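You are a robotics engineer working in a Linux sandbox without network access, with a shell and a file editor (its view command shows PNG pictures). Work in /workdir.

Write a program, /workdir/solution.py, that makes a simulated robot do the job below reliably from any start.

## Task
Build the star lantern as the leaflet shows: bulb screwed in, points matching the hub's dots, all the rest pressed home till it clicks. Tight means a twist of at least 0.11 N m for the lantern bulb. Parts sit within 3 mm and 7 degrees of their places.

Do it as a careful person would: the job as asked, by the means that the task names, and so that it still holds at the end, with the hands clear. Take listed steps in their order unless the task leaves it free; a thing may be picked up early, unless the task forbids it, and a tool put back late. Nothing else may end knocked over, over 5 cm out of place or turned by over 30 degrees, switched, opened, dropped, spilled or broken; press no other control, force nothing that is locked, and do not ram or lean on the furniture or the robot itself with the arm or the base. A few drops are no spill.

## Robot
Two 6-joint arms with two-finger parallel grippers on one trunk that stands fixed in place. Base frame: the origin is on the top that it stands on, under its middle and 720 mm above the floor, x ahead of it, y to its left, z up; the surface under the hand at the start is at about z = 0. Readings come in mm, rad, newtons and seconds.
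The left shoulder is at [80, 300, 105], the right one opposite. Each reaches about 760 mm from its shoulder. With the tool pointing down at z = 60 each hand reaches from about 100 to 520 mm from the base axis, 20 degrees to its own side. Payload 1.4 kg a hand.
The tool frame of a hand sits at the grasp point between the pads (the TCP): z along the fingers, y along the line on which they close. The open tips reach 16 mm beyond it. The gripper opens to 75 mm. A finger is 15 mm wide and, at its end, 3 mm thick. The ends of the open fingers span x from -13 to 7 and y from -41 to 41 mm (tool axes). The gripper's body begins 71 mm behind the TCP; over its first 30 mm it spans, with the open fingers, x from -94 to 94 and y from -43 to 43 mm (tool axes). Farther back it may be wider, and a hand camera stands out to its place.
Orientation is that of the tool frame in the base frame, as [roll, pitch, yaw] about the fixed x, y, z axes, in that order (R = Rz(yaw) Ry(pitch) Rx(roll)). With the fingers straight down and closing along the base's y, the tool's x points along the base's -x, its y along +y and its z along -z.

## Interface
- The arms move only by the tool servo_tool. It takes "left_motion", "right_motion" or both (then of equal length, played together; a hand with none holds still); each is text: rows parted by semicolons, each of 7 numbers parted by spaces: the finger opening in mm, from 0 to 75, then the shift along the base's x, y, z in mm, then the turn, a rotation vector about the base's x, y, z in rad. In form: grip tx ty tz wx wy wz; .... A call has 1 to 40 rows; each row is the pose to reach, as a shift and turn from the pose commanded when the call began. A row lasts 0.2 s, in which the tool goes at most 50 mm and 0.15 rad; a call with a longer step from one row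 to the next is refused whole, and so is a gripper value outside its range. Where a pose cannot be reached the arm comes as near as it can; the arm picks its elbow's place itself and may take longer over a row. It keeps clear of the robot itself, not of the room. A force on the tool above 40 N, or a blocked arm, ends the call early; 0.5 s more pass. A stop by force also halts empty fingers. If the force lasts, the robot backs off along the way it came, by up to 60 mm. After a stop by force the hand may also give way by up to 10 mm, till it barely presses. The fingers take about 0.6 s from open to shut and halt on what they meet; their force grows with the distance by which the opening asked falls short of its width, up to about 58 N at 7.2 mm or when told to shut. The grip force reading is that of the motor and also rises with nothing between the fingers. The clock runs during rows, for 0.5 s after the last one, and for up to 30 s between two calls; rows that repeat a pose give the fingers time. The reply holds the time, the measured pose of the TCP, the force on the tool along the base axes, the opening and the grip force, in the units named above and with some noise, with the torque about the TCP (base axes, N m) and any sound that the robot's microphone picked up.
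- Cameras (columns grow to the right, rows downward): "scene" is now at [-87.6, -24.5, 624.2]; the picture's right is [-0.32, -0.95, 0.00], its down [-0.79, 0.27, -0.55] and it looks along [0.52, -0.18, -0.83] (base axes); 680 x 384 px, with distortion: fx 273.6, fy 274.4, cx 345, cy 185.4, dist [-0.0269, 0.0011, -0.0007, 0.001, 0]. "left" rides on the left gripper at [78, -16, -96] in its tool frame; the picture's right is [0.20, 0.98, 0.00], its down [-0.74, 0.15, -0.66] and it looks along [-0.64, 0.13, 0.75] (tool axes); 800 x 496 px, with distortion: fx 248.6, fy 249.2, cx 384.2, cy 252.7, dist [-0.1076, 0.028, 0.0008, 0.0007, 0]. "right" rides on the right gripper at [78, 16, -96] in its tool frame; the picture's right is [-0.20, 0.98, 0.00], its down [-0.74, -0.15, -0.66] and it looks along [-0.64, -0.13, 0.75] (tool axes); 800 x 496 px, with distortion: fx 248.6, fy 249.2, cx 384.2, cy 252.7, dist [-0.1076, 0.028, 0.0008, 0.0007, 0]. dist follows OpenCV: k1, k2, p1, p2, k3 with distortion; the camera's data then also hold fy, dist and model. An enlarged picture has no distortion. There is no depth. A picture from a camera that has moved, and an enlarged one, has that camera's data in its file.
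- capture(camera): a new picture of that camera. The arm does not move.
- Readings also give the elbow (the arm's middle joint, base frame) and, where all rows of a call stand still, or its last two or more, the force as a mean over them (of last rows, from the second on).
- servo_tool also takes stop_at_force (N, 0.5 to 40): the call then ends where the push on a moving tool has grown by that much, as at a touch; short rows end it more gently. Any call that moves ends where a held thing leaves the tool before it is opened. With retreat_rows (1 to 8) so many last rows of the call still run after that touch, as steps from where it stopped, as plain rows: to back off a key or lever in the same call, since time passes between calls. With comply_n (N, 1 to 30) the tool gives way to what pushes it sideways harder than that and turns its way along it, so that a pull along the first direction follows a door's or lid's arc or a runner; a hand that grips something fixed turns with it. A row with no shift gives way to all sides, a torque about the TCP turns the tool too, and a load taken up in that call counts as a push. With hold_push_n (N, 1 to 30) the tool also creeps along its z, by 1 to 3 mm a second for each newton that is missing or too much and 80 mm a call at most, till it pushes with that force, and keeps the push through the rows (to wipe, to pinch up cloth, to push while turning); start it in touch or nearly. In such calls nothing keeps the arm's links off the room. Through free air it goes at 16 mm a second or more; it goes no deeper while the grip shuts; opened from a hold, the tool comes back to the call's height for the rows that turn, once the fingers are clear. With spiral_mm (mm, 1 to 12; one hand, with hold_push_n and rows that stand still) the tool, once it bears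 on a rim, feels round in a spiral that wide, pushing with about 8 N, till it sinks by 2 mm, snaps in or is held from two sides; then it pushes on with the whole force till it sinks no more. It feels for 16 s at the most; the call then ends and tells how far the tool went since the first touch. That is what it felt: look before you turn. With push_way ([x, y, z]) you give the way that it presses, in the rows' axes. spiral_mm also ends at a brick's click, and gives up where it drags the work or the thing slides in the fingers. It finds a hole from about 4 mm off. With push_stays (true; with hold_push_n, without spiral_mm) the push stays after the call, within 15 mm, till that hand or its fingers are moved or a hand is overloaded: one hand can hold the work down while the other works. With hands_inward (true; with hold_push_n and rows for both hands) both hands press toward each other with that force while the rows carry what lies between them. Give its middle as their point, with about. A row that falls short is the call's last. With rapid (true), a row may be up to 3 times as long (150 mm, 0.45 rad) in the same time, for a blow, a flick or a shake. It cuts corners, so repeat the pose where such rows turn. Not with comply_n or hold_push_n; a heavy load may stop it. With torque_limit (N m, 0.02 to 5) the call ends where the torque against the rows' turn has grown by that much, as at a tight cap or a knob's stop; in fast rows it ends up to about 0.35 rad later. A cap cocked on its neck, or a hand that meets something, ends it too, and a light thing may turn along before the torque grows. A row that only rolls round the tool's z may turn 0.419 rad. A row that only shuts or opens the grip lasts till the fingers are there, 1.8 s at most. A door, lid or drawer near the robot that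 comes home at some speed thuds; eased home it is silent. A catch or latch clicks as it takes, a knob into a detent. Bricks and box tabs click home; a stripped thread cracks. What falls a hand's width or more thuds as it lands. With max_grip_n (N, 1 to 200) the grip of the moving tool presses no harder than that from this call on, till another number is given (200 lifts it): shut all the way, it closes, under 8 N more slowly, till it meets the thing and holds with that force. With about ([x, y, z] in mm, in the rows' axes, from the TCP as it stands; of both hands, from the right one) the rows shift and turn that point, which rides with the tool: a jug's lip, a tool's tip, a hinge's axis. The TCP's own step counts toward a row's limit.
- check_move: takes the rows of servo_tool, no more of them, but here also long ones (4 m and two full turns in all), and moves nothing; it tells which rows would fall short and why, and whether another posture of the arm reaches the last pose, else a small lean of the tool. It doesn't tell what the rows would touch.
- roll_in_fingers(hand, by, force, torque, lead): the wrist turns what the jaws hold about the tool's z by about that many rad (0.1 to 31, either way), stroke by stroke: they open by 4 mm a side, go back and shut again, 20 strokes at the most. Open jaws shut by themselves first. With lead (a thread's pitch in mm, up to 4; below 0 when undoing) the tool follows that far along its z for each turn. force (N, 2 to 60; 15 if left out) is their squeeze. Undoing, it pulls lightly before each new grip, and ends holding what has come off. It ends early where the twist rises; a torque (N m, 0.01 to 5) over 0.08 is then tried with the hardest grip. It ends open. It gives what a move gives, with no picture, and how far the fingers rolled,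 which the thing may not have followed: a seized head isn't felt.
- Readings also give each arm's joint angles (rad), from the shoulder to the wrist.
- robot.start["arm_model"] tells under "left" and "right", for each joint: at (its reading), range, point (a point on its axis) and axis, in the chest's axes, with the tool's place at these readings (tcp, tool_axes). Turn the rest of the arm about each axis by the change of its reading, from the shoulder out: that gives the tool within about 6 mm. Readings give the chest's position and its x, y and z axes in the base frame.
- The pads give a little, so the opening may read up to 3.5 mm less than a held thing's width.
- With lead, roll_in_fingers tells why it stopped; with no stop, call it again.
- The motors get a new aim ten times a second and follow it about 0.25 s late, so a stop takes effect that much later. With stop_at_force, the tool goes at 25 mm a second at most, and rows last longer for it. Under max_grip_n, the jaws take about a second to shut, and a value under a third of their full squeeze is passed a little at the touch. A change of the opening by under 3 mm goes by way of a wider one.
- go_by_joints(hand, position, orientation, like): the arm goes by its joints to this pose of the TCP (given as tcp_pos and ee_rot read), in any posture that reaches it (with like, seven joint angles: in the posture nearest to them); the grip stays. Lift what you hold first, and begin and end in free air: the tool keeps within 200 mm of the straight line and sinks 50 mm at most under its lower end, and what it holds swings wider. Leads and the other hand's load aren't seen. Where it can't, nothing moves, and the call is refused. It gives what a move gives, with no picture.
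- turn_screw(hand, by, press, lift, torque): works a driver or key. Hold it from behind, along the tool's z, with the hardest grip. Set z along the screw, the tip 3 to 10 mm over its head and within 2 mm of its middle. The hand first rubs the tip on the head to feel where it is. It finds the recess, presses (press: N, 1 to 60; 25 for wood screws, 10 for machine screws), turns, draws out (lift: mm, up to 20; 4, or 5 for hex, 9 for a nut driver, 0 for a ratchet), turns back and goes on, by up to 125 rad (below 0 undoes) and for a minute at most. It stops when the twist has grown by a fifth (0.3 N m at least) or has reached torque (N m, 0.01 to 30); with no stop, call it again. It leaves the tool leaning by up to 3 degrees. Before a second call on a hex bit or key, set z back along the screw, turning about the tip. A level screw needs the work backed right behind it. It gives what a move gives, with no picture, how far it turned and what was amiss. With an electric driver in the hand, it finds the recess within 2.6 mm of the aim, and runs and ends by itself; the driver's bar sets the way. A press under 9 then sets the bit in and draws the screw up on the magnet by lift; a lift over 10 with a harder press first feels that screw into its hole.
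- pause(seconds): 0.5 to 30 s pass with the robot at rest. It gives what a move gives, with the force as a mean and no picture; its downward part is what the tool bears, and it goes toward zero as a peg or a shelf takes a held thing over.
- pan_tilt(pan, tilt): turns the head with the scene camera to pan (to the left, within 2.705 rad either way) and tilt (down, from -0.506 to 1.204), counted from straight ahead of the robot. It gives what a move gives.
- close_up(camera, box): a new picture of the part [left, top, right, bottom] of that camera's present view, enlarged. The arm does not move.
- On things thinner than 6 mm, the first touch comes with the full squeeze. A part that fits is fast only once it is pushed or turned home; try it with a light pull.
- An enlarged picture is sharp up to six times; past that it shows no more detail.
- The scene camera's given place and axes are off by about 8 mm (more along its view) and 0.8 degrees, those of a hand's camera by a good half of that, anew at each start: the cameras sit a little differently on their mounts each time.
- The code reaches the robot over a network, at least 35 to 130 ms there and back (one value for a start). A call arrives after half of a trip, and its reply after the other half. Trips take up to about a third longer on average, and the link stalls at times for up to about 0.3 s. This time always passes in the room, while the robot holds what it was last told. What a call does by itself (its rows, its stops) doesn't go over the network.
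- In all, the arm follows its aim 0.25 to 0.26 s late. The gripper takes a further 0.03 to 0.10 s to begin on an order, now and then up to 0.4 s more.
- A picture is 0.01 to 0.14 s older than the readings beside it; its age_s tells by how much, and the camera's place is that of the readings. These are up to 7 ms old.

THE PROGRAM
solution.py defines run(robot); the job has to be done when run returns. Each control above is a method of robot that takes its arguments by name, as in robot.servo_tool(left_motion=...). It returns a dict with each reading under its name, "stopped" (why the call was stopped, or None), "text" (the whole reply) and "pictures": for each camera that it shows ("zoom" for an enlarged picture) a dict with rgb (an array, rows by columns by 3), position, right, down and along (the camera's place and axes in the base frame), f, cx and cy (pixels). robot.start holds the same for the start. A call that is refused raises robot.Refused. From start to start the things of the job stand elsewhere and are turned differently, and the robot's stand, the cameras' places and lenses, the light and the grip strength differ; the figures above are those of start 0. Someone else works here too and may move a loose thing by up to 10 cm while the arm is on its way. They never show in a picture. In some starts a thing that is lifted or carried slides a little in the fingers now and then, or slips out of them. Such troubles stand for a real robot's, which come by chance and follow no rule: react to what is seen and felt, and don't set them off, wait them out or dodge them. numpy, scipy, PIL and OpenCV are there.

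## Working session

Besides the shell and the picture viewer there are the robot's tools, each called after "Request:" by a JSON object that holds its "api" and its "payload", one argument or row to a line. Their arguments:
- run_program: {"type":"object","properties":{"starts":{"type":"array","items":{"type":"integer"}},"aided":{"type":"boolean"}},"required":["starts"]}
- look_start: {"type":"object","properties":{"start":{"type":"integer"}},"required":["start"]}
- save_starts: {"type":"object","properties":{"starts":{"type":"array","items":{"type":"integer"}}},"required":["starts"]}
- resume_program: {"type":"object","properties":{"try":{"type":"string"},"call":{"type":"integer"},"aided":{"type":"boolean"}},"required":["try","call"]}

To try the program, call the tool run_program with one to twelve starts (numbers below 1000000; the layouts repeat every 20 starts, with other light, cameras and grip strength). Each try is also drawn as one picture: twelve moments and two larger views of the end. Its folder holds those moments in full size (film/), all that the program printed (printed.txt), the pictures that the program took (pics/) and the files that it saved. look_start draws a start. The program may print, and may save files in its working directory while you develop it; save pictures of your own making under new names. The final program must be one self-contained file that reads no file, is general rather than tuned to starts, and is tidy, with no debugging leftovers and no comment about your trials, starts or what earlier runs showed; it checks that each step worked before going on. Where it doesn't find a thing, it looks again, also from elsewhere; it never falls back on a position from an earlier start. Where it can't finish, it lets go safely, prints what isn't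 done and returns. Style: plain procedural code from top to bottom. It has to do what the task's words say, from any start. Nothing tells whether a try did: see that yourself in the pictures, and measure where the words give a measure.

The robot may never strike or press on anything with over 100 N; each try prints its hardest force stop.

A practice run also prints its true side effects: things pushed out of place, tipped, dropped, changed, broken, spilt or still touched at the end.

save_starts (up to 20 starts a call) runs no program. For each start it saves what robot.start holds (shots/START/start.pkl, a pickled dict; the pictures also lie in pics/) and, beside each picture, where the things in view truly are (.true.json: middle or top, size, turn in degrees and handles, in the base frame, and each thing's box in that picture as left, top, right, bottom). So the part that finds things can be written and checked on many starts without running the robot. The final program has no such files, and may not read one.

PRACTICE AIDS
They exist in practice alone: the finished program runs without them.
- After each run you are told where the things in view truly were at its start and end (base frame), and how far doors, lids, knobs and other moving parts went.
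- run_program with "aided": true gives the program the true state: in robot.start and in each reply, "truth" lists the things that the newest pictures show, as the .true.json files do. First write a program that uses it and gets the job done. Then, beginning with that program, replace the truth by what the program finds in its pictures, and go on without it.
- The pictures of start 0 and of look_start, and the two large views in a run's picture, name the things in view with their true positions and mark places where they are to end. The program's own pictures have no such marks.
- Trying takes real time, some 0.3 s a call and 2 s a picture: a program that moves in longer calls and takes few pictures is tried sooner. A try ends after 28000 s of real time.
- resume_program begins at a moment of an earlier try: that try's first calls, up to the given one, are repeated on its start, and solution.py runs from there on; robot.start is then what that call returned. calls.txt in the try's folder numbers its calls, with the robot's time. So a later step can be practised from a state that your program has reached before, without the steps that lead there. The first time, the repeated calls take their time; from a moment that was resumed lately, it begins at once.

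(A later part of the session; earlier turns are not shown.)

View /workdir/pics/a.png

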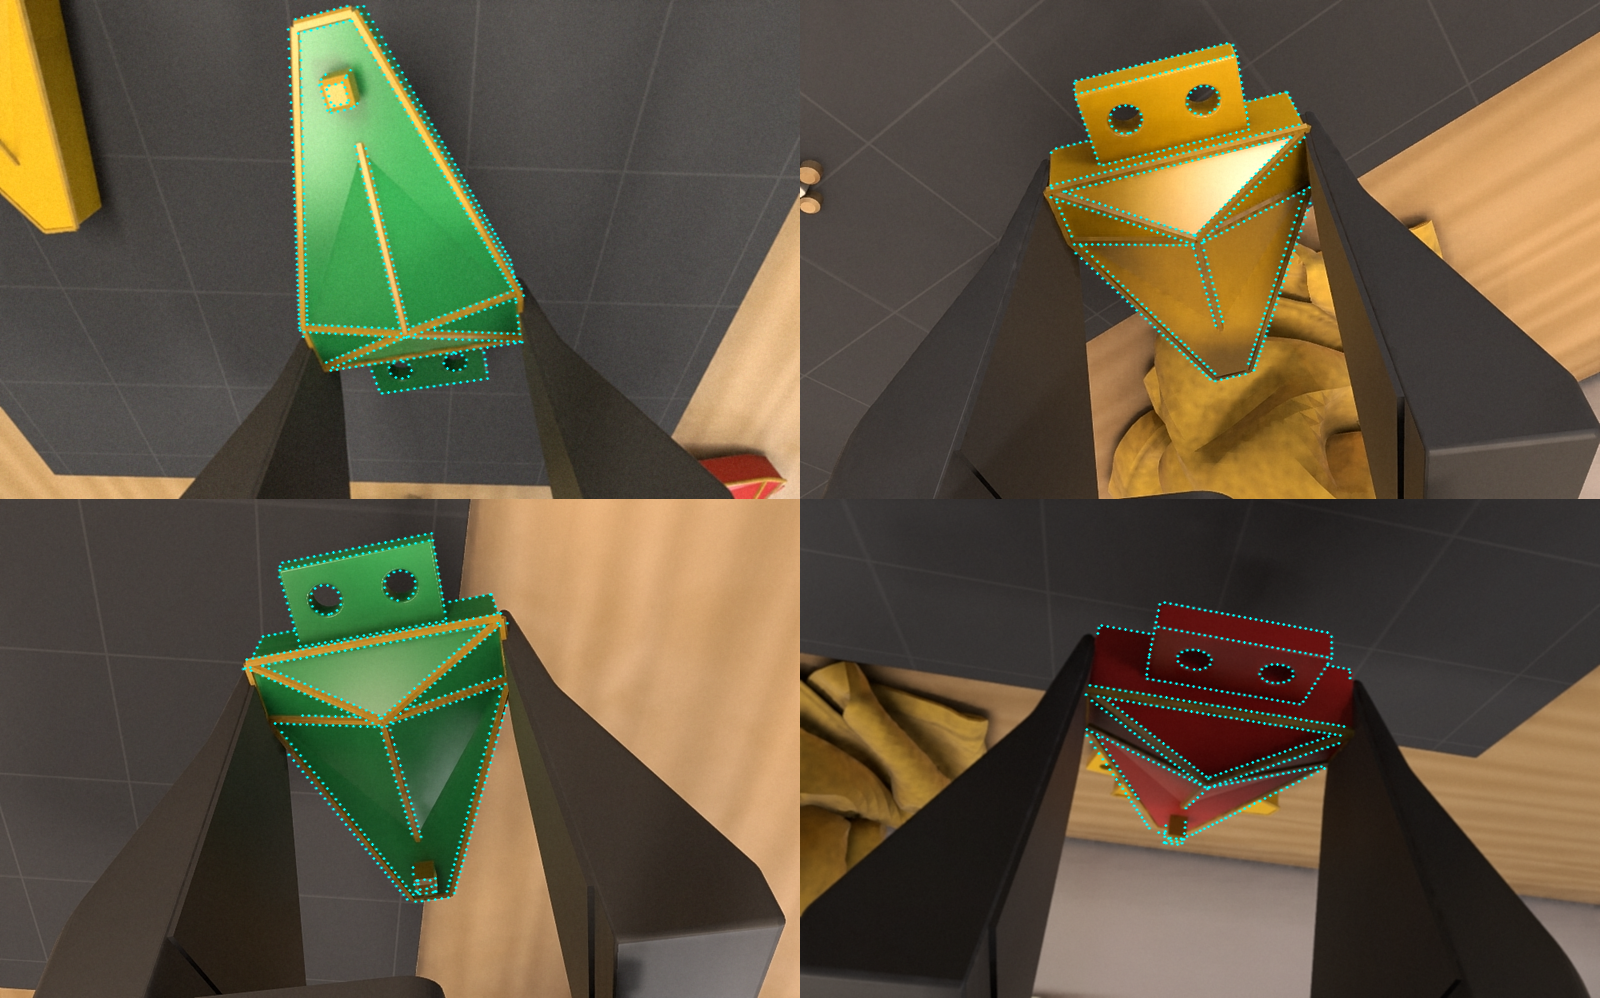

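```bash
cd /workdir/dev; wc -l *.py; cat a_geo.py b_kit.py
```

```text
   141 a_geo.py
    34 ana_fric.py
   136 b_kit.py
    14 build.py
   184 c_vis.py
   282 d_arm.py
    59 dbg.py
    21 e1.py
    44 e2.py
    28 e3.py
    22 e4.py
    17 e5.py
   188 e_find.py
   233 f_plan.py
    20 fit_arm.py
    23 fit_fing.py
     9 fit_hub.py
    19 fit_parts.py
   371 g_skills.py
    63 h_main.py
    63 hooks.py
    14 lv.py
    10 mont.py
    16 ov.py
    25 sf.py
    56 shapes.py
    22 t_find.py
    10 t_maps.py
    27 t_ortho.py
    27 t_plan.py
     7 truth.py
     6 x1.py
    28 x2.py
    42 x3.py
   111 x4.py
    40 xl.py
    60 xlib.py
  2472 total
import functools
import math

import cv2
import numpy as np
from scipy.spatial.transform import Rotation

cv2.setNumThreads(1)


# ---------------------------------------------------------------- frames (4 x 4, mm and rad)

def frame(place=(0, 0, 0), turn=(0, 0, 0)):
    T = np.eye(4)
    T[:3, :3] = Rotation.from_rotvec(np.array(turn, float)).as_matrix()
    T[:3, 3] = place
    return T


def shift(x=0.0, y=0.0, z=0.0):
    T = np.eye(4)
    T[:3, 3] = x, y, z
    return T


def spin(axis, degrees):
    i, j = {"x": (1, 2), "y": (2, 0), "z": (0, 1)}[axis]
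    c, s = math.cos(math.radians(degrees)), math.sin(math.radians(degrees))
    T = np.eye(4)
    T[i, i], T[i, j], T[j, i], T[j, j] = c, -s, s, c
    return T


def inv(T):
    U = np.eye(4)
    U[:3, :3] = T[:3, :3].T
    U[:3, 3] = -T[:3, :3].T @ T[:3, 3]
    return U


def apply(T, points):
    return np.asarray(points, float) @ T[:3, :3].T + T[:3, 3]


def turn_of(T):
    return Rotation.from_matrix(T[:3, :3]).as_rotvec()


def norm(v):
    return float(np.linalg.norm(v))


def unit(v):
    return v / (np.linalg.norm(v, axis=-1, keepdims=True) + 1e-12)


def angle(a, b):
    return math.degrees(math.acos(np.clip(unit(np.asarray(a, float)) @ unit(np.asarray(b, float)), -1, 1)))


def yaw_of(T):
    return math.degrees(math.atan2(T[1, 0], T[0, 0]))


def wrap(degrees, period=360.0):
    return (degrees + period / 2) % period - period / 2


def turn_between(a, b):
    """The smallest turn, as a rotation vector, that takes direction a to direction b."""
    return unit(np.cross(a, b)) * math.radians(angle(a, b))


def turned(T, turn, about):
    return frame(about, turn) @ shift(*-np.asarray(about, float)) @ T


# ---------------------------------------------------------------- meshes

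ANY, WHITE, GOLD, RED, GREEN, PINK, BLUE, DARK, METAL, WOOD = range(10)


def loft(rings, colours, sharp=None):
    """Quads between rings of equal length. The rings run anticlockwise about the way in which the outer skin goes."""
    rings = np.array(rings, float)
    m, n = rings.shape[:2]
    index = np.arange(m * n).reshape(m, n)
    ahead = np.roll(index, -1, 1)
    quads = np.stack([index[:-1], ahead[:-1], ahead[1:], index[1:]], -1).reshape(-1, 4)
    face = np.arange((m - 1) * n).reshape(m - 1, n)
    across = np.stack([index[1:-1], ahead[1:-1], face[1:], face[:-1]], -1).reshape(-1, 4)
    along = np.stack([index[1:], index[:-1], face, np.roll(face, 1, 1)], -1).reshape(-1, 4)
    creases = np.isin(np.repeat(np.arange(1, m - 1), n), range(m) if sharp is None else sharp)
    return dict(points=rings.reshape(-1, 3), quads=quads, colour=np.repeat(np.broadcast_to(colours, m - 1), n),
                edges=np.vstack([across, along]), crease=np.r_[creases, np.full(len(along), n <= 6)])


def lathe(profile, colours, sharp=None, n=24, at=np.eye(4)):
    a = np.arange(n) * 2 * np.pi / n
    return loft([apply(at, np.c_[r * np.cos(a), r * np.sin(a), np.full(n, z)]) for r, z in profile], colours, sharp)


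def level(outline, z):
    return np.c_[outline, np.full(len(outline), z)]


def prism(outline, low, high, colour, sharp=None):
    middle = np.broadcast_to(np.mean(outline, 0), np.shape(outline))
    return loft([level(middle, low), level(outline, low), level(outline, high), level(middle, high)], colour, sharp)


def oblong(x0, x1, half):
    return np.array([[x0, -half], [x1, -half], [x1, half], [x0, half]], float)


def disc(x, y, z, r, colour, around):
    return lathe([(r + 0.3, z + 0.02), (r, z + 0.03), (0, z + 0.04)], [around, colour], n=12, at=shift(x, y))


def wire(a, b, r, colour):
    a, b = np.array(a, float), np.array(b, float)
    at = frame(a, turn_between([0, 0, 1], b - a))
    return lathe([(r, 0), (r, norm(b - a))], colour, n=8, at=at)


def moved(mesh, T):
    return dict(mesh, points=apply(T, mesh["points"]))


def join(*pieces):
    points, quads, edges, p, q = [], [], [], 0, 0
    for piece in pieces:
        points.append(piece["points"])
        quads.append(piece["quads"] + p)
        edges.append(piece["edges"] + [p, p, q, q])
        p, q = p + len(piece["points"]), q + len(piece["quads"])
    return dict(points=np.vstack(points), quads=np.vstack(quads), edges=np.vstack(edges),
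                colour=np.concatenate([piece["colour"] for piece in pieces]),
                crease=np.concatenate([piece["crease"] for piece in pieces]))


from a_geo import *
# ---------------------------------------------------------------- the kit
# The hub's frame lies under its middle on the board, x toward the red side. A point's frame lies under the middle of
# its broad end, x toward its tip. A tassel's and the loop's lie under the square hole, x away from the star.

BOARD_TOP = 9.0
FAR_WALL, SIDE_WALL = 372.0, 640.0
LEAFLET, SHIRT = (174.0, -524.0, -98.0), (178.0, -30.0, 175.0)  # behind the board: near edge, right end, left end
SIDE_COLOURS = (RED, GOLD, GREEN, GREEN, GOLD)


def hub_mesh():
    corners = np.radians(36 + 72 * np.arange(5))
    pieces = [prism(61.8 * np.c_[np.cos(corners), np.sin(corners)], 0.7, 5, WHITE),
              lathe([(32, 5), (32, 19.6), (29, 19.6), (29, 5)], WHITE, n=32),
              lathe([(7, 5), (7, 18.3), (5.7, 18.3), (5.7, 5)], METAL, n=16)]
    for s in (-1, 1):
        pieces.append(lathe([(8.7, 5), (8.7, 14.9), (6.3, 14.9), (6.3, 5)], WHITE, n=20, at=shift(y=18.5 * s)))
        for k, colour in enumerate(SIDE_COLOURS):
            pieces.append(moved(disc(45, 22.5 * s, 5.3, 3.55, colour, WHITE), spin("z", 72 * k)))
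            pieces.append(lathe([(3, 5), (3, 11.9), (2, 12.8), (0, 12.8)], WHITE, [2], 10, spin("z", 72 * k) @ shift(41.5, 8 * s)))
    return join(*pieces)


def point_mesh(colour):
    rim = np.array([[0, -27], [14, -27], [74, -5], [74, 5], [14, 27], [0, 27]], float)
    apex, ridge = [14, 0, 25], [54, 0, 16]
    roof = loft([level(np.array([rim[0], rim[1], ridge[:2], rim[4], rim[5]]), 15.5), np.tile([14, 0, 24.5], (5, 1))], colour)
    roof["crease"][:] = False
    pieces = [prism(rim, 0.2, 15.5, colour, [1]), prism(oblong(-17.3, 0, 16), 5.3, 10.8, colour), roof]
    pieces += [disc(-9.3, y, 10.8, 3.3, DARK, colour) for y in (-8, 8)]
    pieces += [wire([*rim[k], 15.6], [*rim[k - 1], 15.6], 1, GOLD) for k in range(6)]
    pieces += [wire([*rim[k], 15.6], apex, 1, GOLD) for k in (0, 1, 4, 5)] + [wire(apex, ridge, 1, GOLD)]
    if colour != GOLD:
        pieces.append(prism(oblong(61.45, 66.55, 2.55), 15.5, 21.9, GOLD, [2]))
    return join(*pieces)


def eye_mesh():
    outer, inner = oblong(-6.85, 6.85, 6.85), oblong(-2.8, 2.8, 2.8)
    between = (outer + inner) / 2
    return loft([level(between, 0.4), level(outer, 0.4), level(outer, 9.5), level(inner, 9.5), level(inner, 0.4),
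                 level(between, 0.4)], GOLD)


TASSEL_AXIS = shift(z=-4.3) @ spin("y", 90)


def tassel_mesh():
    body = [(0, 14), (4, 14), (6.9, 16), (6.9, 23.3), (6.2, 23.3), (6.2, 26.8), (6, 26.8), (9.8, 37.9), (12.4, 65), (0, 65)]
    return join(eye_mesh(), prism(oblong(6.85, 17.8, 1.85), 1.2, 4.2, GOLD, []),
                lathe(body, [PINK] * 3 + [GOLD] * 3 + [PINK] * 3, [3, 6, 8], 16, TASSEL_AXIS))


def loop_mesh():
    hoop = [(10, 0.8), (12.1, 0.8), (12.1, 3.7), (8.4, 3.7), (8.4, 0.8), (10, 0.8)]
    return join(eye_mesh(), lathe(hoop, GOLD, at=shift(17.5)))


def finger_mesh(gap):
    """Both fingers in the tool's frame, up to where they meet the gripper's body."""
    pieces = []
    for s in (1, -1):
        rings = []
        for z, back, front, thick, inset in ((-58, -75, 8.5, 27, 3), (-40, -51, 8.4, 16.9, 1.6), (-12, -26.5, 7.6, 6.3, 0),
                                             (15, -6.2, 7, 2.2, 0), (16, -4.2, 5, 1.9, 0)):
            y = gap / 2 + inset
            section = np.array([[back, y], [front, y], [front, gap / 2 + thick], [back, y + 1.5]]) * [1, s]
            rings.append(level(section[::s], z))
        pieces.append(loft(rings + [np.tile(rings[-1].mean(0), (4, 1))], DARK))
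        pieces[-1]["crease"][:] = False
    return join(*pieces)


def board_mesh():
    """The board with the pins round the hub, its cups and its posts, in the hub's frame."""
    pieces = [prism(oblong(-158, 162, 380), -BOARD_TOP, 0, DARK)]
    for k in range(5):
        pieces += [lathe([(3.1, 0), (3.1, 4.8), (0, 4.8)], WOOD, n=8, at=spin("z", 72 * k) @ shift(53.5, y)) for y in (-32, 32)]
    pieces += [lathe([(10, 0), (10, high), (0, high)], WOOD, n=12, at=shift(110, y)) for y, high in ((-190, 12), (-255, 8), (-320, 8))]
    pieces += [moved(prism(oblong(-6, 6, 6), 0, 19, WOOD), shift(-70, y)) for y in (-200, -265)]
    pieces.append(moved(prism(oblong(-17, 17, 6), 0, 15, WOOD), shift(-107, -330)))
    return join(*pieces)


HUB, BOARD = hub_mesh(), board_mesh()
MESH = {
    "hub": HUB,
    "bulb": lathe([(0, 0), (2.9, 0), (5, 1.7), (5, 10), (6, 10), (9, 12), (9, 26), (7.5, 31), (4, 34), (0, 34)],
                  [METAL] * 3 + [WHITE] * 6, [3, 8]),
    "battery": lathe([(0, 0.4), (6, 0.4), (6, 19.3), (6, 28), (2.2, 28), (2.2, 29.4), (0, 29.4)], [BLUE] * 2 + [METAL] * 4, [2, 3]),
    "red point": point_mesh(RED),
    "yellow point": point_mesh(GOLD),
    "green point": point_mesh(GREEN),
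    "ring": lathe([(40, 0.6), (49.2, 0.6), (49.2, 2.4), (35.6, 2.4), (35.6, 19.4), (32.2, 19.4), (32.2, 0.6), (40, 0.6)],
                  GOLD, [2, 4, 5], 32),
    "dome": join(lathe([(0, 0), (39, 0), (39, 27.2), (36.9, 33.6), (27, 40), (16, 44), (0, 45)], WHITE, [], 32),
                 lathe([(8.7, 43), (8.7, 55.4), (4.7, 59.5), (0, 59.5)], RED, [], 16)),
    "tassel": tassel_mesh(),
    "loop": loop_mesh(),
}
MIDDLE = {kind: (mesh["points"].min(0) + mesh["points"].max(0)) / 2 for kind, mesh in MESH.items()}
RADIUS = {kind: np.linalg.norm(mesh["points"] - MIDDLE[kind], axis=1).max() for kind, mesh in MESH.items()}
ROUND = ("bulb", "battery", "ring", "dome")


def point_seat(side):
    return spin("z", 72 * side) @ shift(50.8)


# The leaflet's steps in their order, each with its seat in the hub's frame.
STEPS = [("bulb", shift(z=9)), ("battery", shift(0, -18.5, 5)), ("battery", shift(0, 18.5, 5)),
         ("red point", point_seat(0)), ("yellow point", point_seat(1)), ("yellow point", point_seat(4)),
         ("green point", point_seat(2)), ("green point", point_seat(3)), ("ring", shift(z=11)), ("dome", shift(z=14)),
         ("tassel", point_seat(2) @ shift(64, 0, 16)), ("tassel", point_seat(3) @ shift(64, 0, 16)),
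         ("loop", point_seat(0) @ shift(64, 0, 16))]


def resting(kind, attitude):
    """The pose of a part that lies so turned on the level z = 0, with its middle over the origin."""
    x, y, _ = apply(attitude, MIDDLE[kind])
    return shift(-x, -y, -apply(attitude, MESH[kind]["points"])[:, 2].min()) @ attitude


def ways_to_lie(kind):
    """The poses in which a part may be found, every 20 degrees round."""
    if kind == "tassel":
        attitudes = [spin("y", 8) @ spin("x", roll) for roll in (0, 70, -70, 180)]
    elif kind in ("bulb", "battery"):
        attitudes = [np.eye(4), spin("y", 90)]
    else:
        attitudes = [np.eye(4)]
    return [resting(kind, spin("z", yaw) @ attitude) for attitude in attitudes
            for yaw in (range(0, 360, 20) if kind not in ROUND or attitude[2, 2] < 0.5 else [0])]
```

```bash
cd /workdir/dev; cat c_vis.py
```

```text
from a_geo import *
# ---------------------------------------------------------------- pictures

def ramp(v, zero, one):
    return np.clip((v - np.float32(zero)) / np.float32(one - zero), 0, 1)


def colour_maps(rgb):
    """How well each pixel fits each colour of the kit, from 0 to 1."""
    hue, sat, val = cv2.split(cv2.cvtColor(cv2.GaussianBlur(rgb, (0, 0), 0.8), cv2.COLOR_RGB2HSV))
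    hue = np.where(hue > 290, hue - 360, hue)
    lit = ramp(val, 10, 25)

    def band(a, b, c, d, pale, full):
        return ramp(hue, a, b) * ramp(hue, d, c) * ramp(sat, pale, full) * lit

    maps = np.ones((10,) + hue.shape, np.float32)
    maps[GOLD] = band(26, 34, 56, 66, 0.58, 0.72)
    maps[RED] = band(-14, -8, 12, 22, 0.45, 0.62)
    maps[GREEN] = band(62, 85, 170, 190, 0.14, 0.28)
    maps[WHITE] = ramp(sat, 0.45, 0.35) * ramp(val, 70, 110) * (1 - band(60, 75, 170, 190, 0.12, 0.22))
    maps[PINK] = band(-50, -38, -14, -8, 0.35, 0.5)
    maps[BLUE] = band(190, 205, 265, 288, 0.12, 0.28)
    maps[DARK] = ramp(val, 110, 60)
    maps[METAL] = ramp(sat, 0.7, 0.45)
    maps[WOOD] = band(12, 22, 38, 46, 0.25, 0.38) * ramp(sat, 0.74, 0.62)
    return maps


def make_view(picture):
    rgb = picture["rgb"].astype(np.float32)
    log = np.log(cv2.GaussianBlur(rgb, (0, 0), 0.9) + 14)
    grey = log.mean(2, keepdims=True)
    return dict(f=picture["f"], centre=np.array([picture["cx"], picture["cy"]]), rgb=picture["rgb"],
                size=np.array(rgb.shape[1::-1]), tone=2 * log - 1.3 * grey, maps=colour_maps(rgb))


def pixels(view, points):
    """Pixels of points that are given in the camera's frame."""
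    return view["centre"] + view["f"] * points[..., :2] / np.maximum(points[..., 2:], 5)


def facing(points, quads):
    corners = points[quads]
    normals = unit(np.cross(corners[:, 2] - corners[:, 0], corners[:, 3] - corners[:, 1]))
    return normals, np.einsum("ij,ij->i", normals, corners.mean(1)) < -1e-6


def hidden(spots, points, quads, margin):
    """Which spots lie behind one of the quads (all in the camera's frame)."""
    quads = quads[facing(points, quads)[1] & (points[quads, 2].min(1) > 5)]
    if not len(quads) or not len(spots):
        return np.zeros(len(spots), bool)
    flat, aim = points[:, :2] / np.maximum(points[:, 2:], 5), spots[:, :2] / spots[:, 2:]
    low, high = flat[quads].min(1), flat[quads].max(1)
    i, j = np.nonzero((aim[:, None, 0] >= low[:, 0]) & (aim[:, None, 0] <= high[:, 0]) &
                      (aim[:, None, 1] >= low[:, 1]) & (aim[:, None, 1] <= high[:, 1]))
    covered = np.zeros(len(spots), bool)
    for corners in ([0, 1, 2], [0, 2, 3]):
        tri = quads[j][:, corners]
        d = flat[tri] - aim[i, None]
        e = np.roll(d, -1, 1)
        w = np.roll(d[..., 0] * e[..., 1] - d[..., 1] * e[..., 0], -1, 1)
        total = w.sum(1)
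        inside = (w <= 0).all(1) & (total < -1e-12)
        depth = total[inside] / (w[inside] / points[tri[inside], 2]).sum(1)
        covered[i[inside][depth < spots[i[inside], 2] - margin]] = True
    return covered


def outline(view, mesh, T, covers=(), count=420):
    """Spots on the visible edges of a mesh at T (camera frame), with their normals in the picture and the colours
    to be expected on either side."""
    points = apply(T, mesh["points"])
    normals, front = facing(points, mesh["quads"])
    a, b, left, right = mesh["edges"].T
    colour = mesh["colour"]
    bent = np.einsum("ij,ij->i", normals[left], normals[right]) < 0.87
    rim = front[left] != front[right]
    sight = -unit(points[a])
    open_ = np.minimum(np.einsum("ij,ij->i", normals[left], sight), np.einsum("ij,ij->i", normals[right], sight)) > 0.1
    crease = open_ & mesh["crease"] & (bent | (colour[left] != colour[right]))
    real = np.abs(normals).sum(1) > 0.5
    used = np.flatnonzero((rim | crease) & real[left] & real[right] & (np.minimum(points[a, 2], points[b, 2]) > 10))
    span = pixels(view, points[b[used]]) - pixels(view, points[a[used]])
    ends = np.cumsum(np.linalg.norm(span, axis=1))
    marks = np.arange(1.0, ends[-1], max(3.0, ends[-1] / (1.5 * count))) if len(used) else np.zeros(0)
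    k = np.searchsorted(ends, marks)
    edge, part = used[k], 1 - (ends[k] - marks) / np.linalg.norm(span[k], axis=1)
    spots = points[a[edge]] * (1 - part[:, None]) + points[b[edge]] * part[:, None]
    normal = unit(span[k]) @ [[0, -1], [1, 0]]
    inner, outer = np.where(front[left[edge]], colour[left[edge]], ANY), np.where(front[right[edge]], colour[right[edge]], ANY)
    flip = ~front[left[edge]]
    inner, outer, normal[flip] = np.where(flip, outer, inner), np.where(flip, ANY, outer), -normal[flip]
    place = pixels(view, spots)
    keep = ((place > 3) & (place < view["size"] - 4)).all(1)
    aside = np.c_[normal, np.zeros(len(spots))] * spots[:, 2:] / view["f"]
    keep[keep] = ~hidden((spots - aside * rim[edge, None])[keep], points, mesh["quads"], 0.6)
    for other, U in covers:
        for side in (-4, 4):
            keep[keep] = ~hidden((spots + side * aside)[keep], apply(U, other["points"]), other["quads"], 0.0)
    return dict(spots=apply(inv(T), spots[keep]), normal=normal[keep], inner=inner[keep], outer=outer[keep],
                edge=edge[keep], part=part[keep], share=keep.mean() if len(keep) else 0.0)


def read_at(image, places):
    places = places.astype(np.float32)
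    return cv2.remap(image, places[..., 0], places[..., 1], cv2.INTER_LINEAR, borderMode=cv2.BORDER_REPLICATE)


def edge_candidates(view, line, T, reach):
    """Along each spot's normal: where the picture has edges, and how well their colours fit."""
    place, normal = pixels(view, apply(T, line["spots"])), line["normal"]
    steps = np.arange(-reach - 3, reach + 4)
    path = place[:, None] + steps[None, :, None] * normal[:, None]
    side = (normal @ [[0, 1], [-1, 0]])[:, None] * 1.5
    tone = (read_at(view["tone"], path) + read_at(view["tone"], path + side) + read_at(view["tone"], path - side)) / 3
    slope = np.linalg.norm(tone[:, 2:] - tone[:, :-2], axis=2)
    before, here, after = slope[:, 1:-3], slope[:, 2:-2], slope[:, 3:-1]
    offset = steps[3:-3] + np.clip(0.5 * (before - after) / np.minimum(before - 2 * here + after, -1e-6), -0.5, 0.5)
    fit = np.ones(here.shape, np.float32)
    for colour in np.unique(np.r_[line["inner"], line["outer"]]):
        rows = (line["inner"] == colour) | (line["outer"] == colour)
        if colour != ANY:
            seen = read_at(view["maps"][colour], path[rows])
            inside, outside = np.maximum(seen[:, 6:], seen[:, 5:-1]), np.maximum(seen[:, :-6], seen[:, 1:-5])
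            is_in, is_out = (line["inner"][rows] == colour)[:, None], (line["outer"][rows] == colour)[:, None]
            fit[rows] *= np.where(is_in, 0.08 + 0.92 * inside, 1) * np.where(is_out, 0.08 + 0.92 * outside, 1)
            if colour not in (DARK, METAL):
                fit[rows] *= np.where(is_in & ~is_out, 1 - 0.5 * seen[:, :-6], 1)
    worth = np.where((here > before) & (here >= after), ramp(here, 0.012, 0.09) * (0.7 + 0.3 * ramp(here, 0.1, 0.4)), 0)
    return place, offset, worth * fit


def pick_edges(offset, worth, now, width):
    score = worth * np.exp(-0.5 * ((offset - now[:, None]) / width) ** 2)
    rows, best = np.arange(len(now)), score.argmax(1)
    return offset[rows, best] - now, score[rows, best]


def fit_pose(view, mesh, T, stiff=None, reaches=(14, 7, 4), covers=(), prior=None):
    """Moves T (camera frame) till the mesh's edges lie on the picture's. stiff is the information matrix that ties
    it to the prior, for a shift and turn in the prior's axes. Gives the pose, the share of edges found and the
    information matrix of the picture alone."""
    prior = T if prior is None else prior
    stiff = spread(30, 20) if stiff is None else stiff
    quality, known = 0.0, np.zeros((6, 6))
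    for reach in reaches:
        line = outline(view, mesh, T, covers)
        if len(line["spots"]) < 12:
            return T, 0.0, np.zeros((6, 6))
        place, offset, worth = edge_candidates(view, line, T, reach)
        for width in np.geomspace(0.7 * reach, max(1.0, 0.22 * reach), 5):
            points = apply(T, line["spots"])
            miss, weight = pick_edges(offset, worth, ((pixels(view, points) - place) * line["normal"]).sum(1), width)
            pull = np.c_[line["normal"], -(line["normal"] * points[:, :2]).sum(1) / points[:, 2]] * view["f"] / points[:, 2:]
            pull = pull @ T[:3, :3]
            J = np.c_[pull, np.cross(line["spots"], pull)]
            weight = weight * min(1.0, 60 / len(weight)) / max(1.0, 0.5 * width) ** 2
            known = J.T @ (J * weight[:, None])
            off = inv(prior) @ T
            step = np.linalg.solve(known + stiff, J.T @ (weight * miss) - stiff @ np.r_[off[:3, 3], turn_of(off)])
            T = T @ frame(step[:3], step[3:])
        now = ((pixels(view, apply(T, line["spots"])) - place) * line["normal"]).sum(1)
        quality = float(pick_edges(offset, worth, now, 1.6)[1].mean())
    return T, quality, known


def spread(mm, degrees):
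    return np.diag(1 / np.r_[np.broadcast_to(mm, 3), np.radians(np.broadcast_to(degrees, 3))] ** 2)


def paint(view, mesh, T, scale, canvas=None):
    """The mesh at T (camera frame) as a picture of colour numbers."""
    if canvas is None:
        canvas = np.zeros(np.round(view["size"][::-1] * scale).astype(int), np.uint8)
    points = apply(T, mesh["points"])
    shown = np.flatnonzero(facing(points, mesh["quads"])[1] & (points[mesh["quads"], 2].min(1) > 5))
    corners = np.round(((pixels(view, points) + 0.5) * scale - 0.5) * 8).astype(np.int32)[mesh["quads"]]
    for i in shown[np.argsort(-points[mesh["quads"][shown], 2].mean(1))]:
        cv2.fillConvexPoly(canvas, corners[i], int(mesh["colour"][i]), shift=3)
    return canvas
```

```bash
cd /workdir/dev; cat d_arm.py
```

```text
from b_kit import *
from c_vis import *
# ---------------------------------------------------------------- the arms

HANDS = ("left", "right")
MIRROR = {"left": -1, "right": 1}
LOWEST = np.array([-2.0, -1.0, 0.55, -1.535, 0.3, -2.059])
HIGHEST = np.array([2.0, 2.059, 3.0, 1.535, 2.84, 2.059])
UPPER_ARM, FOREARM, WRIST_LINK, ELBOW_BEND = 264.0, 252.24, 74.1, 0.2402
WRIST_TO_TOOL = np.array([44.0, 0.0, 166.2])
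STIFFNESS = np.array([80.0, 80.0, 80.0, 10.0, 10.0, 10.0])
FRICTION_LAG = np.array([4.0, 13.0, 8.0, 8.0, 7.5, 5.0]) * 1e-3
DOWN = np.diag([-1.0, 1.0, -1.0, 1.0])


def shoulder(hand):
    return np.array([60.0, -300.0 * MIRROR[hand], 105.1])


def tool_at(hand, q):
    pitch = q[1] + q[2] + q[3]
    bends = np.array([q[1], q[1] + q[2] - ELBOW_BEND, pitch])
    links = np.array([UPPER_ARM, FOREARM, WRIST_LINK])
    q = np.degrees(q)
    return (shift(*shoulder(hand)) @ spin("z", q[0]) @ shift(20 + links @ np.sin(bends), 0, links @ np.cos(bends)) @
            spin("y", math.degrees(pitch)) @ spin("x", MIRROR[hand] * (q[4] - 90)) @ spin("z", MIRROR[hand] * q[5]) @
            shift(*WRIST_TO_TOOL))


def joints_for(hand, T):
    """The joint angles that put the tool at T, or None beyond the arm's length."""
    x, y, z = T[:3, 3] - T[:3, :3] @ WRIST_TO_TOOL - shoulder(hand)
    swing = math.atan2(y, x)
    M = spin("z", -math.degrees(swing)) @ T
    pitch = math.atan2(M[0, 2], M[2, 2]) % (2 * math.pi)
    out, up = math.hypot(x, y) - 20 - WRIST_LINK * math.sin(pitch), z - WRIST_LINK * math.cos(pitch)
    cosine = (out * out + up * up - UPPER_ARM ** 2 - FOREARM ** 2) / (2 * UPPER_ARM * FOREARM)
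    if abs(cosine) > 1:
        return None
    elbow = math.acos(cosine)
    lift = math.atan2(out, up) - math.atan2(FOREARM * math.sin(elbow), UPPER_ARM + FOREARM * math.cos(elbow))
    return np.array([swing, lift, elbow + ELBOW_BEND, pitch - lift - elbow - ELBOW_BEND,
                     math.pi / 2 - MIRROR[hand] * math.asin(np.clip(M[1, 2], -1, 1)), MIRROR[hand] * math.atan2(M[1, 0], M[1, 1])])


def joint_room(q):
    return -1.0 if q is None else float(min((q - LOWEST).min(), (HIGHEST - q).min()))


def jacobian(hand, q, point):
    """How a point that rides with the tool (tool's frame) shifts, and the tool turns, per rad of each joint."""
    T = tool_at(hand, q)
    columns = []
    for step in np.eye(6) * 1e-5:
        U = tool_at(hand, q + step)
        W = U[:3, :3] @ T[:3, :3].T
        columns.append(np.r_[apply(U, point) - apply(T, point), W[2, 1], W[0, 2], W[1, 0]] / 1e-5)
    return np.array(columns).T


# ---------------------------------------------------------------- calibration
# One vector holds what differs from the readings: for each arm its joints' offsets, their sag under weight and its
# camera's seat; the scene camera's seat; and the hub's x, y and yaw. Every sight of the hub refines it.

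OFFSET = {"left": slice(0, 6), "right": slice(16, 22)}
SAG = {"left": slice(6, 10), "right": slice(22, 26)}
SEAT = {"left": slice(10, 16), "right": slice(26, 32), "scene": slice(32, 38)}
HUB_PLACE = slice(38, 41)


def first_doubts():
    arm = np.r_[np.radians([1.5, 2, 2, 3, 3, 3]), np.radians([1, 1, 1.5, 1.5]), 5, 5, 6, np.radians([0.5] * 3)]
    return np.diag(np.r_[arm, arm, 6, 6, 10, np.radians([0.7] * 3), 30, 30, 0.1] ** 2)


def joint_errors(hand, q, cal):
    forearm = math.sin(q[1] + q[2] - ELBOW_BEND)
    pitch = math.sin(q[1] + q[2] + q[3])
    levers = np.array([math.sin(q[1]) + 0.7 * forearm + 0.3 * pitch, forearm + 0.4 * pitch, pitch, math.cos(q[4])])
    return cal[OFFSET[hand]] + np.r_[0, cal[SAG[hand]] * levers * [1, 1, 1, -1], 0]


def true_tool(hand, q, cal):
    return tool_at(hand, q + joint_errors(hand, q, cal))


def true_joints(hand, T, cal):
    """The readings at which the tool truly is at T."""
    q = joints_for(hand, T)
    return None if q is None else q - joint_errors(hand, q - cal[OFFSET[hand]], cal)


def hub_pose(cal):
    x, y, yaw = cal[HUB_PLACE]
    return shift(x, y, BOARD_TOP) @ spin("z", math.degrees(yaw))


def camera_pose(view, cal):
    seat = frame(cal[SEAT[view["camera"]]][:3], cal[SEAT[view["camera"]]][3:])
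    if view["camera"] == "scene":
        return view["given"] @ seat
    return true_tool(view["camera"], view["joints"], cal) @ view["mount"] @ seat


def learn(job, view, expected, seen, known, play):
    """Refines the calibration by a pose that was seen in a view. expected gives that pose for a calibration, known is
    the picture's information, and play tells whether the joints' backlash lies in between."""
    def miss(cal):
        off = inv(seen) @ expected(cal)
        return np.r_[off[:3, 3], turn_of(off)]

    cal = job["cal"]
    for _ in range(2):
        here = miss(cal)
        J = np.array([(miss(cal + step) - here) / 1e-5 for step in np.eye(len(cal)) * 1e-5]).T
        noise = np.linalg.inv(known + spread(50, 30)) + np.linalg.inv(spread(0.3, 0.1))
        if play:
            noise += J[:, OFFSET[view["camera"]]] @ J[:, OFFSET[view["camera"]]].T * 0.003 ** 2
        gain = job["doubts"] @ J.T @ np.linalg.inv(J @ job["doubts"] @ J.T + noise)
        cal = job["cal"] - gain @ (here + J @ (job["cal"] - cal))
    job["cal"], job["doubts"] = cal, job["doubts"] - gain @ J @ job["doubts"]
    view["pose"] = camera_pose(view, cal)


def learn_from_hub(job, view, seen, known):
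    learn(job, view, lambda cal: inv(camera_pose(view, cal)) @ hub_pose(cal), seen, known, view["camera"] != "scene")


# ---------------------------------------------------------------- moving

def read_pose(reading, hand):
    T = shift(*reading[hand + "_tcp_pos"])
    T[:3, :3] = Rotation.from_euler("xyz", reading[hand + "_ee_rot"]).as_matrix()
    return T


def joints(job, hand):
    return joints_for(hand, read_pose(job["reading"], hand))


def tool(job, hand):
    return true_tool(hand, joints(job, hand), job["cal"])


def gap(job, hand):
    return job["reading"][hand + "_finger_gap"]


def take_reading(job, reading):
    job["reading"] = reading
    job["clicks"] += "click" in reading["text"].split("head pan")[0].lower().replace("clicks", "click")
    dbg_reading(job, reading)
    return reading


def play_rows(job, hand, aims, grip=None, **options):
    """Commands a row of joint aims. The commanded pose is kept as its lead over the readings."""
    arm = job[hand]
    grips = np.broadcast_to(np.clip(arm["grip"] if grip is None else grip, 0, 75), len(aims))
    before = joints(job, hand)
    origin = tool_at(hand, before + arm["lead"])
    rows = []
    for aim, opening in zip(aims, grips):
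        T = tool_at(hand, aim)
        rows.append(" ".join("%.4f" % v for v in (opening, *(T[:3, 3] - origin[:3, 3]), *turn_of(T @ inv(origin)))))
    reading = take_reading(job, job["robot"].servo_tool(**{hand + "_motion": ";".join(rows)}, **options))
    arm["grip"] = float(grips[-1])
    arm["lead"] = np.zeros(6) if reading["stopped"] else aims[-1] - joints(job, hand)
    return reading


def glide(job, hand, path, grip=None, mm=45.0, rad=0.13, ease=True, **options):
    """Moves through free air along a path of joint angles, each joint led by what its friction holds it back."""
    arm = job[hand]
    start = joints(job, hand)
    fine = np.vstack([np.linspace(a, b, 2 + int(np.abs(b - a).max() / 0.02))[1:] for a, b in zip([start, *path], path)])
    leads, lead, last = [], np.clip(arm["lead"], -1.3 * FRICTION_LAG, 1.3 * FRICTION_LAG), start
    for q in fine:
        lead = np.where(np.abs(q - last) > 2e-4 + 0.04 * np.abs(q - last).max(), np.sign(q - last) * FRICTION_LAG, lead)
        leads.append(lead)
        last = q
    aims = np.vstack([start + arm["lead"], fine + leads])
    poses = np.array([tool_at(hand, q) for q in aims])
    turns = np.arccos(np.clip((np.einsum("ijk,ijk->i", poses[1:, :3, :3], poses[:-1, :3, :3]) - 1) / 2, -1, 1))
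    clock = np.r_[0, np.cumsum(np.maximum(np.linalg.norm(np.diff(poses[:, :3, 3], axis=0), axis=1) / mm, turns / rad) + 1e-9)]
    ticks = np.linspace(0, clock[-1], 1 + math.ceil(clock[-1]))[1:]
    if ease and clock[-1] > 0.5:
        ticks = np.r_[ticks[:-1], clock[-1] - 0.25 * ticks[0], clock[-1]]
    rows = np.array([np.interp(ticks, clock, aims[:, j]) for j in range(6)]).T
    for piece in np.array_split(rows, math.ceil(len(rows) * max(rad / 2.8, 1 / 40))):
        if play_rows(job, hand, piece, grip, **options)["stopped"]:
            return False
    went = joints(job, hand) - start
    trust = np.where(np.abs(went) > 0.06, 0.6, 0.2 * (np.abs(went) > 0.003))
    arm["lead"] = np.clip(arm["lead"] + trust * (leads[-1] - arm["lead"]), -2.5 * FRICTION_LAG, 2.5 * FRICTION_LAG)
    return True


def line_to(job, hand, T):
    """Joint angles along the straight way from the tool's true pose to T; None if the arm can't follow it."""
    now = tool(job, hand)
    way, turn = T[:3, 3] - now[:3, 3], turn_of(T @ inv(now))
    path = [true_joints(hand, shift(*way * k) @ turned(now, turn * k, now[:3, 3]), job["cal"])
            for k in np.linspace(0, 1, 2 + int(norm(way) / 15 + norm(turn) / 0.1))[1:]]
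    return path if min(map(joint_room, path)) > min(0.01, joint_room(joints(job, hand)) - 0.01) else None


def bear_on(job, hand, steps, point, grip=None, **options):
    """Moves in touch with the work. Each step gives the tool's pose, the force that a point of it (tool's frame) is to
    put on the work, and the rows that it takes. The soft joints are led by the torque of that force."""
    aims, last = [joints(job, hand) + job[hand]["lead"]], joints(job, hand)
    lag = np.clip(job[hand]["lead"], -FRICTION_LAG, FRICTION_LAG)
    for T, force, rows in steps:
        q = true_joints(hand, T, job["cal"])
        if joint_room(q) < 0.005:
            return False
        lag = np.where(np.abs(q - last) > 0.001, np.sign(q - last) * FRICTION_LAG, lag)
        aim = q + lag + jacobian(hand, q, point)[:3].T @ force / 1000 / STIFFNESS
        aims += list(np.linspace(aims[-1], aim, 1 + max(rows, math.ceil(np.abs(aim - aims[-1]).sum() / 0.1)))[1:])
        last = q
    return not play_rows(job, hand, aims[1:], grip, **options)["stopped"]


def set_grip(job, hand, opening, rows=1, **options):
    return play_rows(job, hand, [joints(job, hand) + job[hand]["lead"]] * rows, opening, **options)


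# ---------------------------------------------------------------- looking

def given_pose(picture):
    pose = np.eye(4)
    pose[:3] = np.c_[picture["right"], picture["down"], picture["along"], picture["position"]]
    return frame(pose[:3, 3], turn_of(pose))


def camera_now(job, camera):
    """A view without a picture: where the camera is at present."""
    view = dict(camera=camera, given=job["scene_pose"])
    if camera != "scene":
        view.update(joints=joints(job, camera), mount=job[camera]["mount"])
    view["pose"] = camera_pose(view, job["cal"])
    return view


def enlarge(job, camera, low, high):
    """A view of this box of the camera's picture, at most six times enlarged."""
    size = np.array(job["robot"].start["pictures"][camera]["rgb"].shape[1::-1])
    low, high = np.maximum(low, 0), np.minimum(high, size)
    if (high - low < 8).any():
        return None
    half = np.maximum(high - low, size / 6) / 2
    middle = np.clip((low + high) / 2, half, size - half)
    box = [int(v) for v in (*np.ceil(middle - half), *np.floor(middle + half))]
    picture = job["robot"].close_up(camera=camera, box=box)["pictures"]["zoom"]
    if camera == "scene":
        job["scene_pose"] = given_pose(picture)
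    view = dict(camera_now(job, camera), **make_view(picture))
    dbg_view(job, view, picture)
    return view


def look(job, camera, points, margin):
    """An enlarged view that holds the points (base frame) with a margin in mm; None if they are out of sight."""
    lens = job["robot"].start["pictures"][camera]
    local = apply(inv(camera_now(job, camera)["pose"]), np.reshape(points, (-1, 3)))
    local = local[local[:, 2] > 15]
    if not len(local):
        return None
    flat = local[:, :2] / local[:, 2:]
    flat = np.vstack([flat + s * margin / local[:, 2:] for s in (-1, 1)])
    r2 = np.minimum((flat ** 2).sum(1, keepdims=True), 3)
    place = flat * (1 + lens["dist"][0] * r2 + lens["dist"][1] * r2 ** 2) * lens["f"] + [lens["cx"], lens["cy"]]
    return enlarge(job, camera, place.min(0), place.max(0))


def scene_view(job, place, width):
    """Turns the head to a place and takes a view that is about so many mm wide there."""
    lens = job["robot"].start["pictures"]["scene"]
    x, y, z = sight = np.asarray(place, float) - [lens["position"][0], 0, lens["position"][2]]
    take_reading(job, job["robot"].pan_tilt(pan=math.atan2(y, x), tilt=min(1.2, math.atan2(-z, math.hypot(x, y)))))
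    half = np.array([0.5, 0.283]) * lens["f"] * width / norm(sight)
    return enlarge(job, "scene", [lens["cx"], lens["cy"]] - half, [lens["cx"], lens["cy"]] + half)
```

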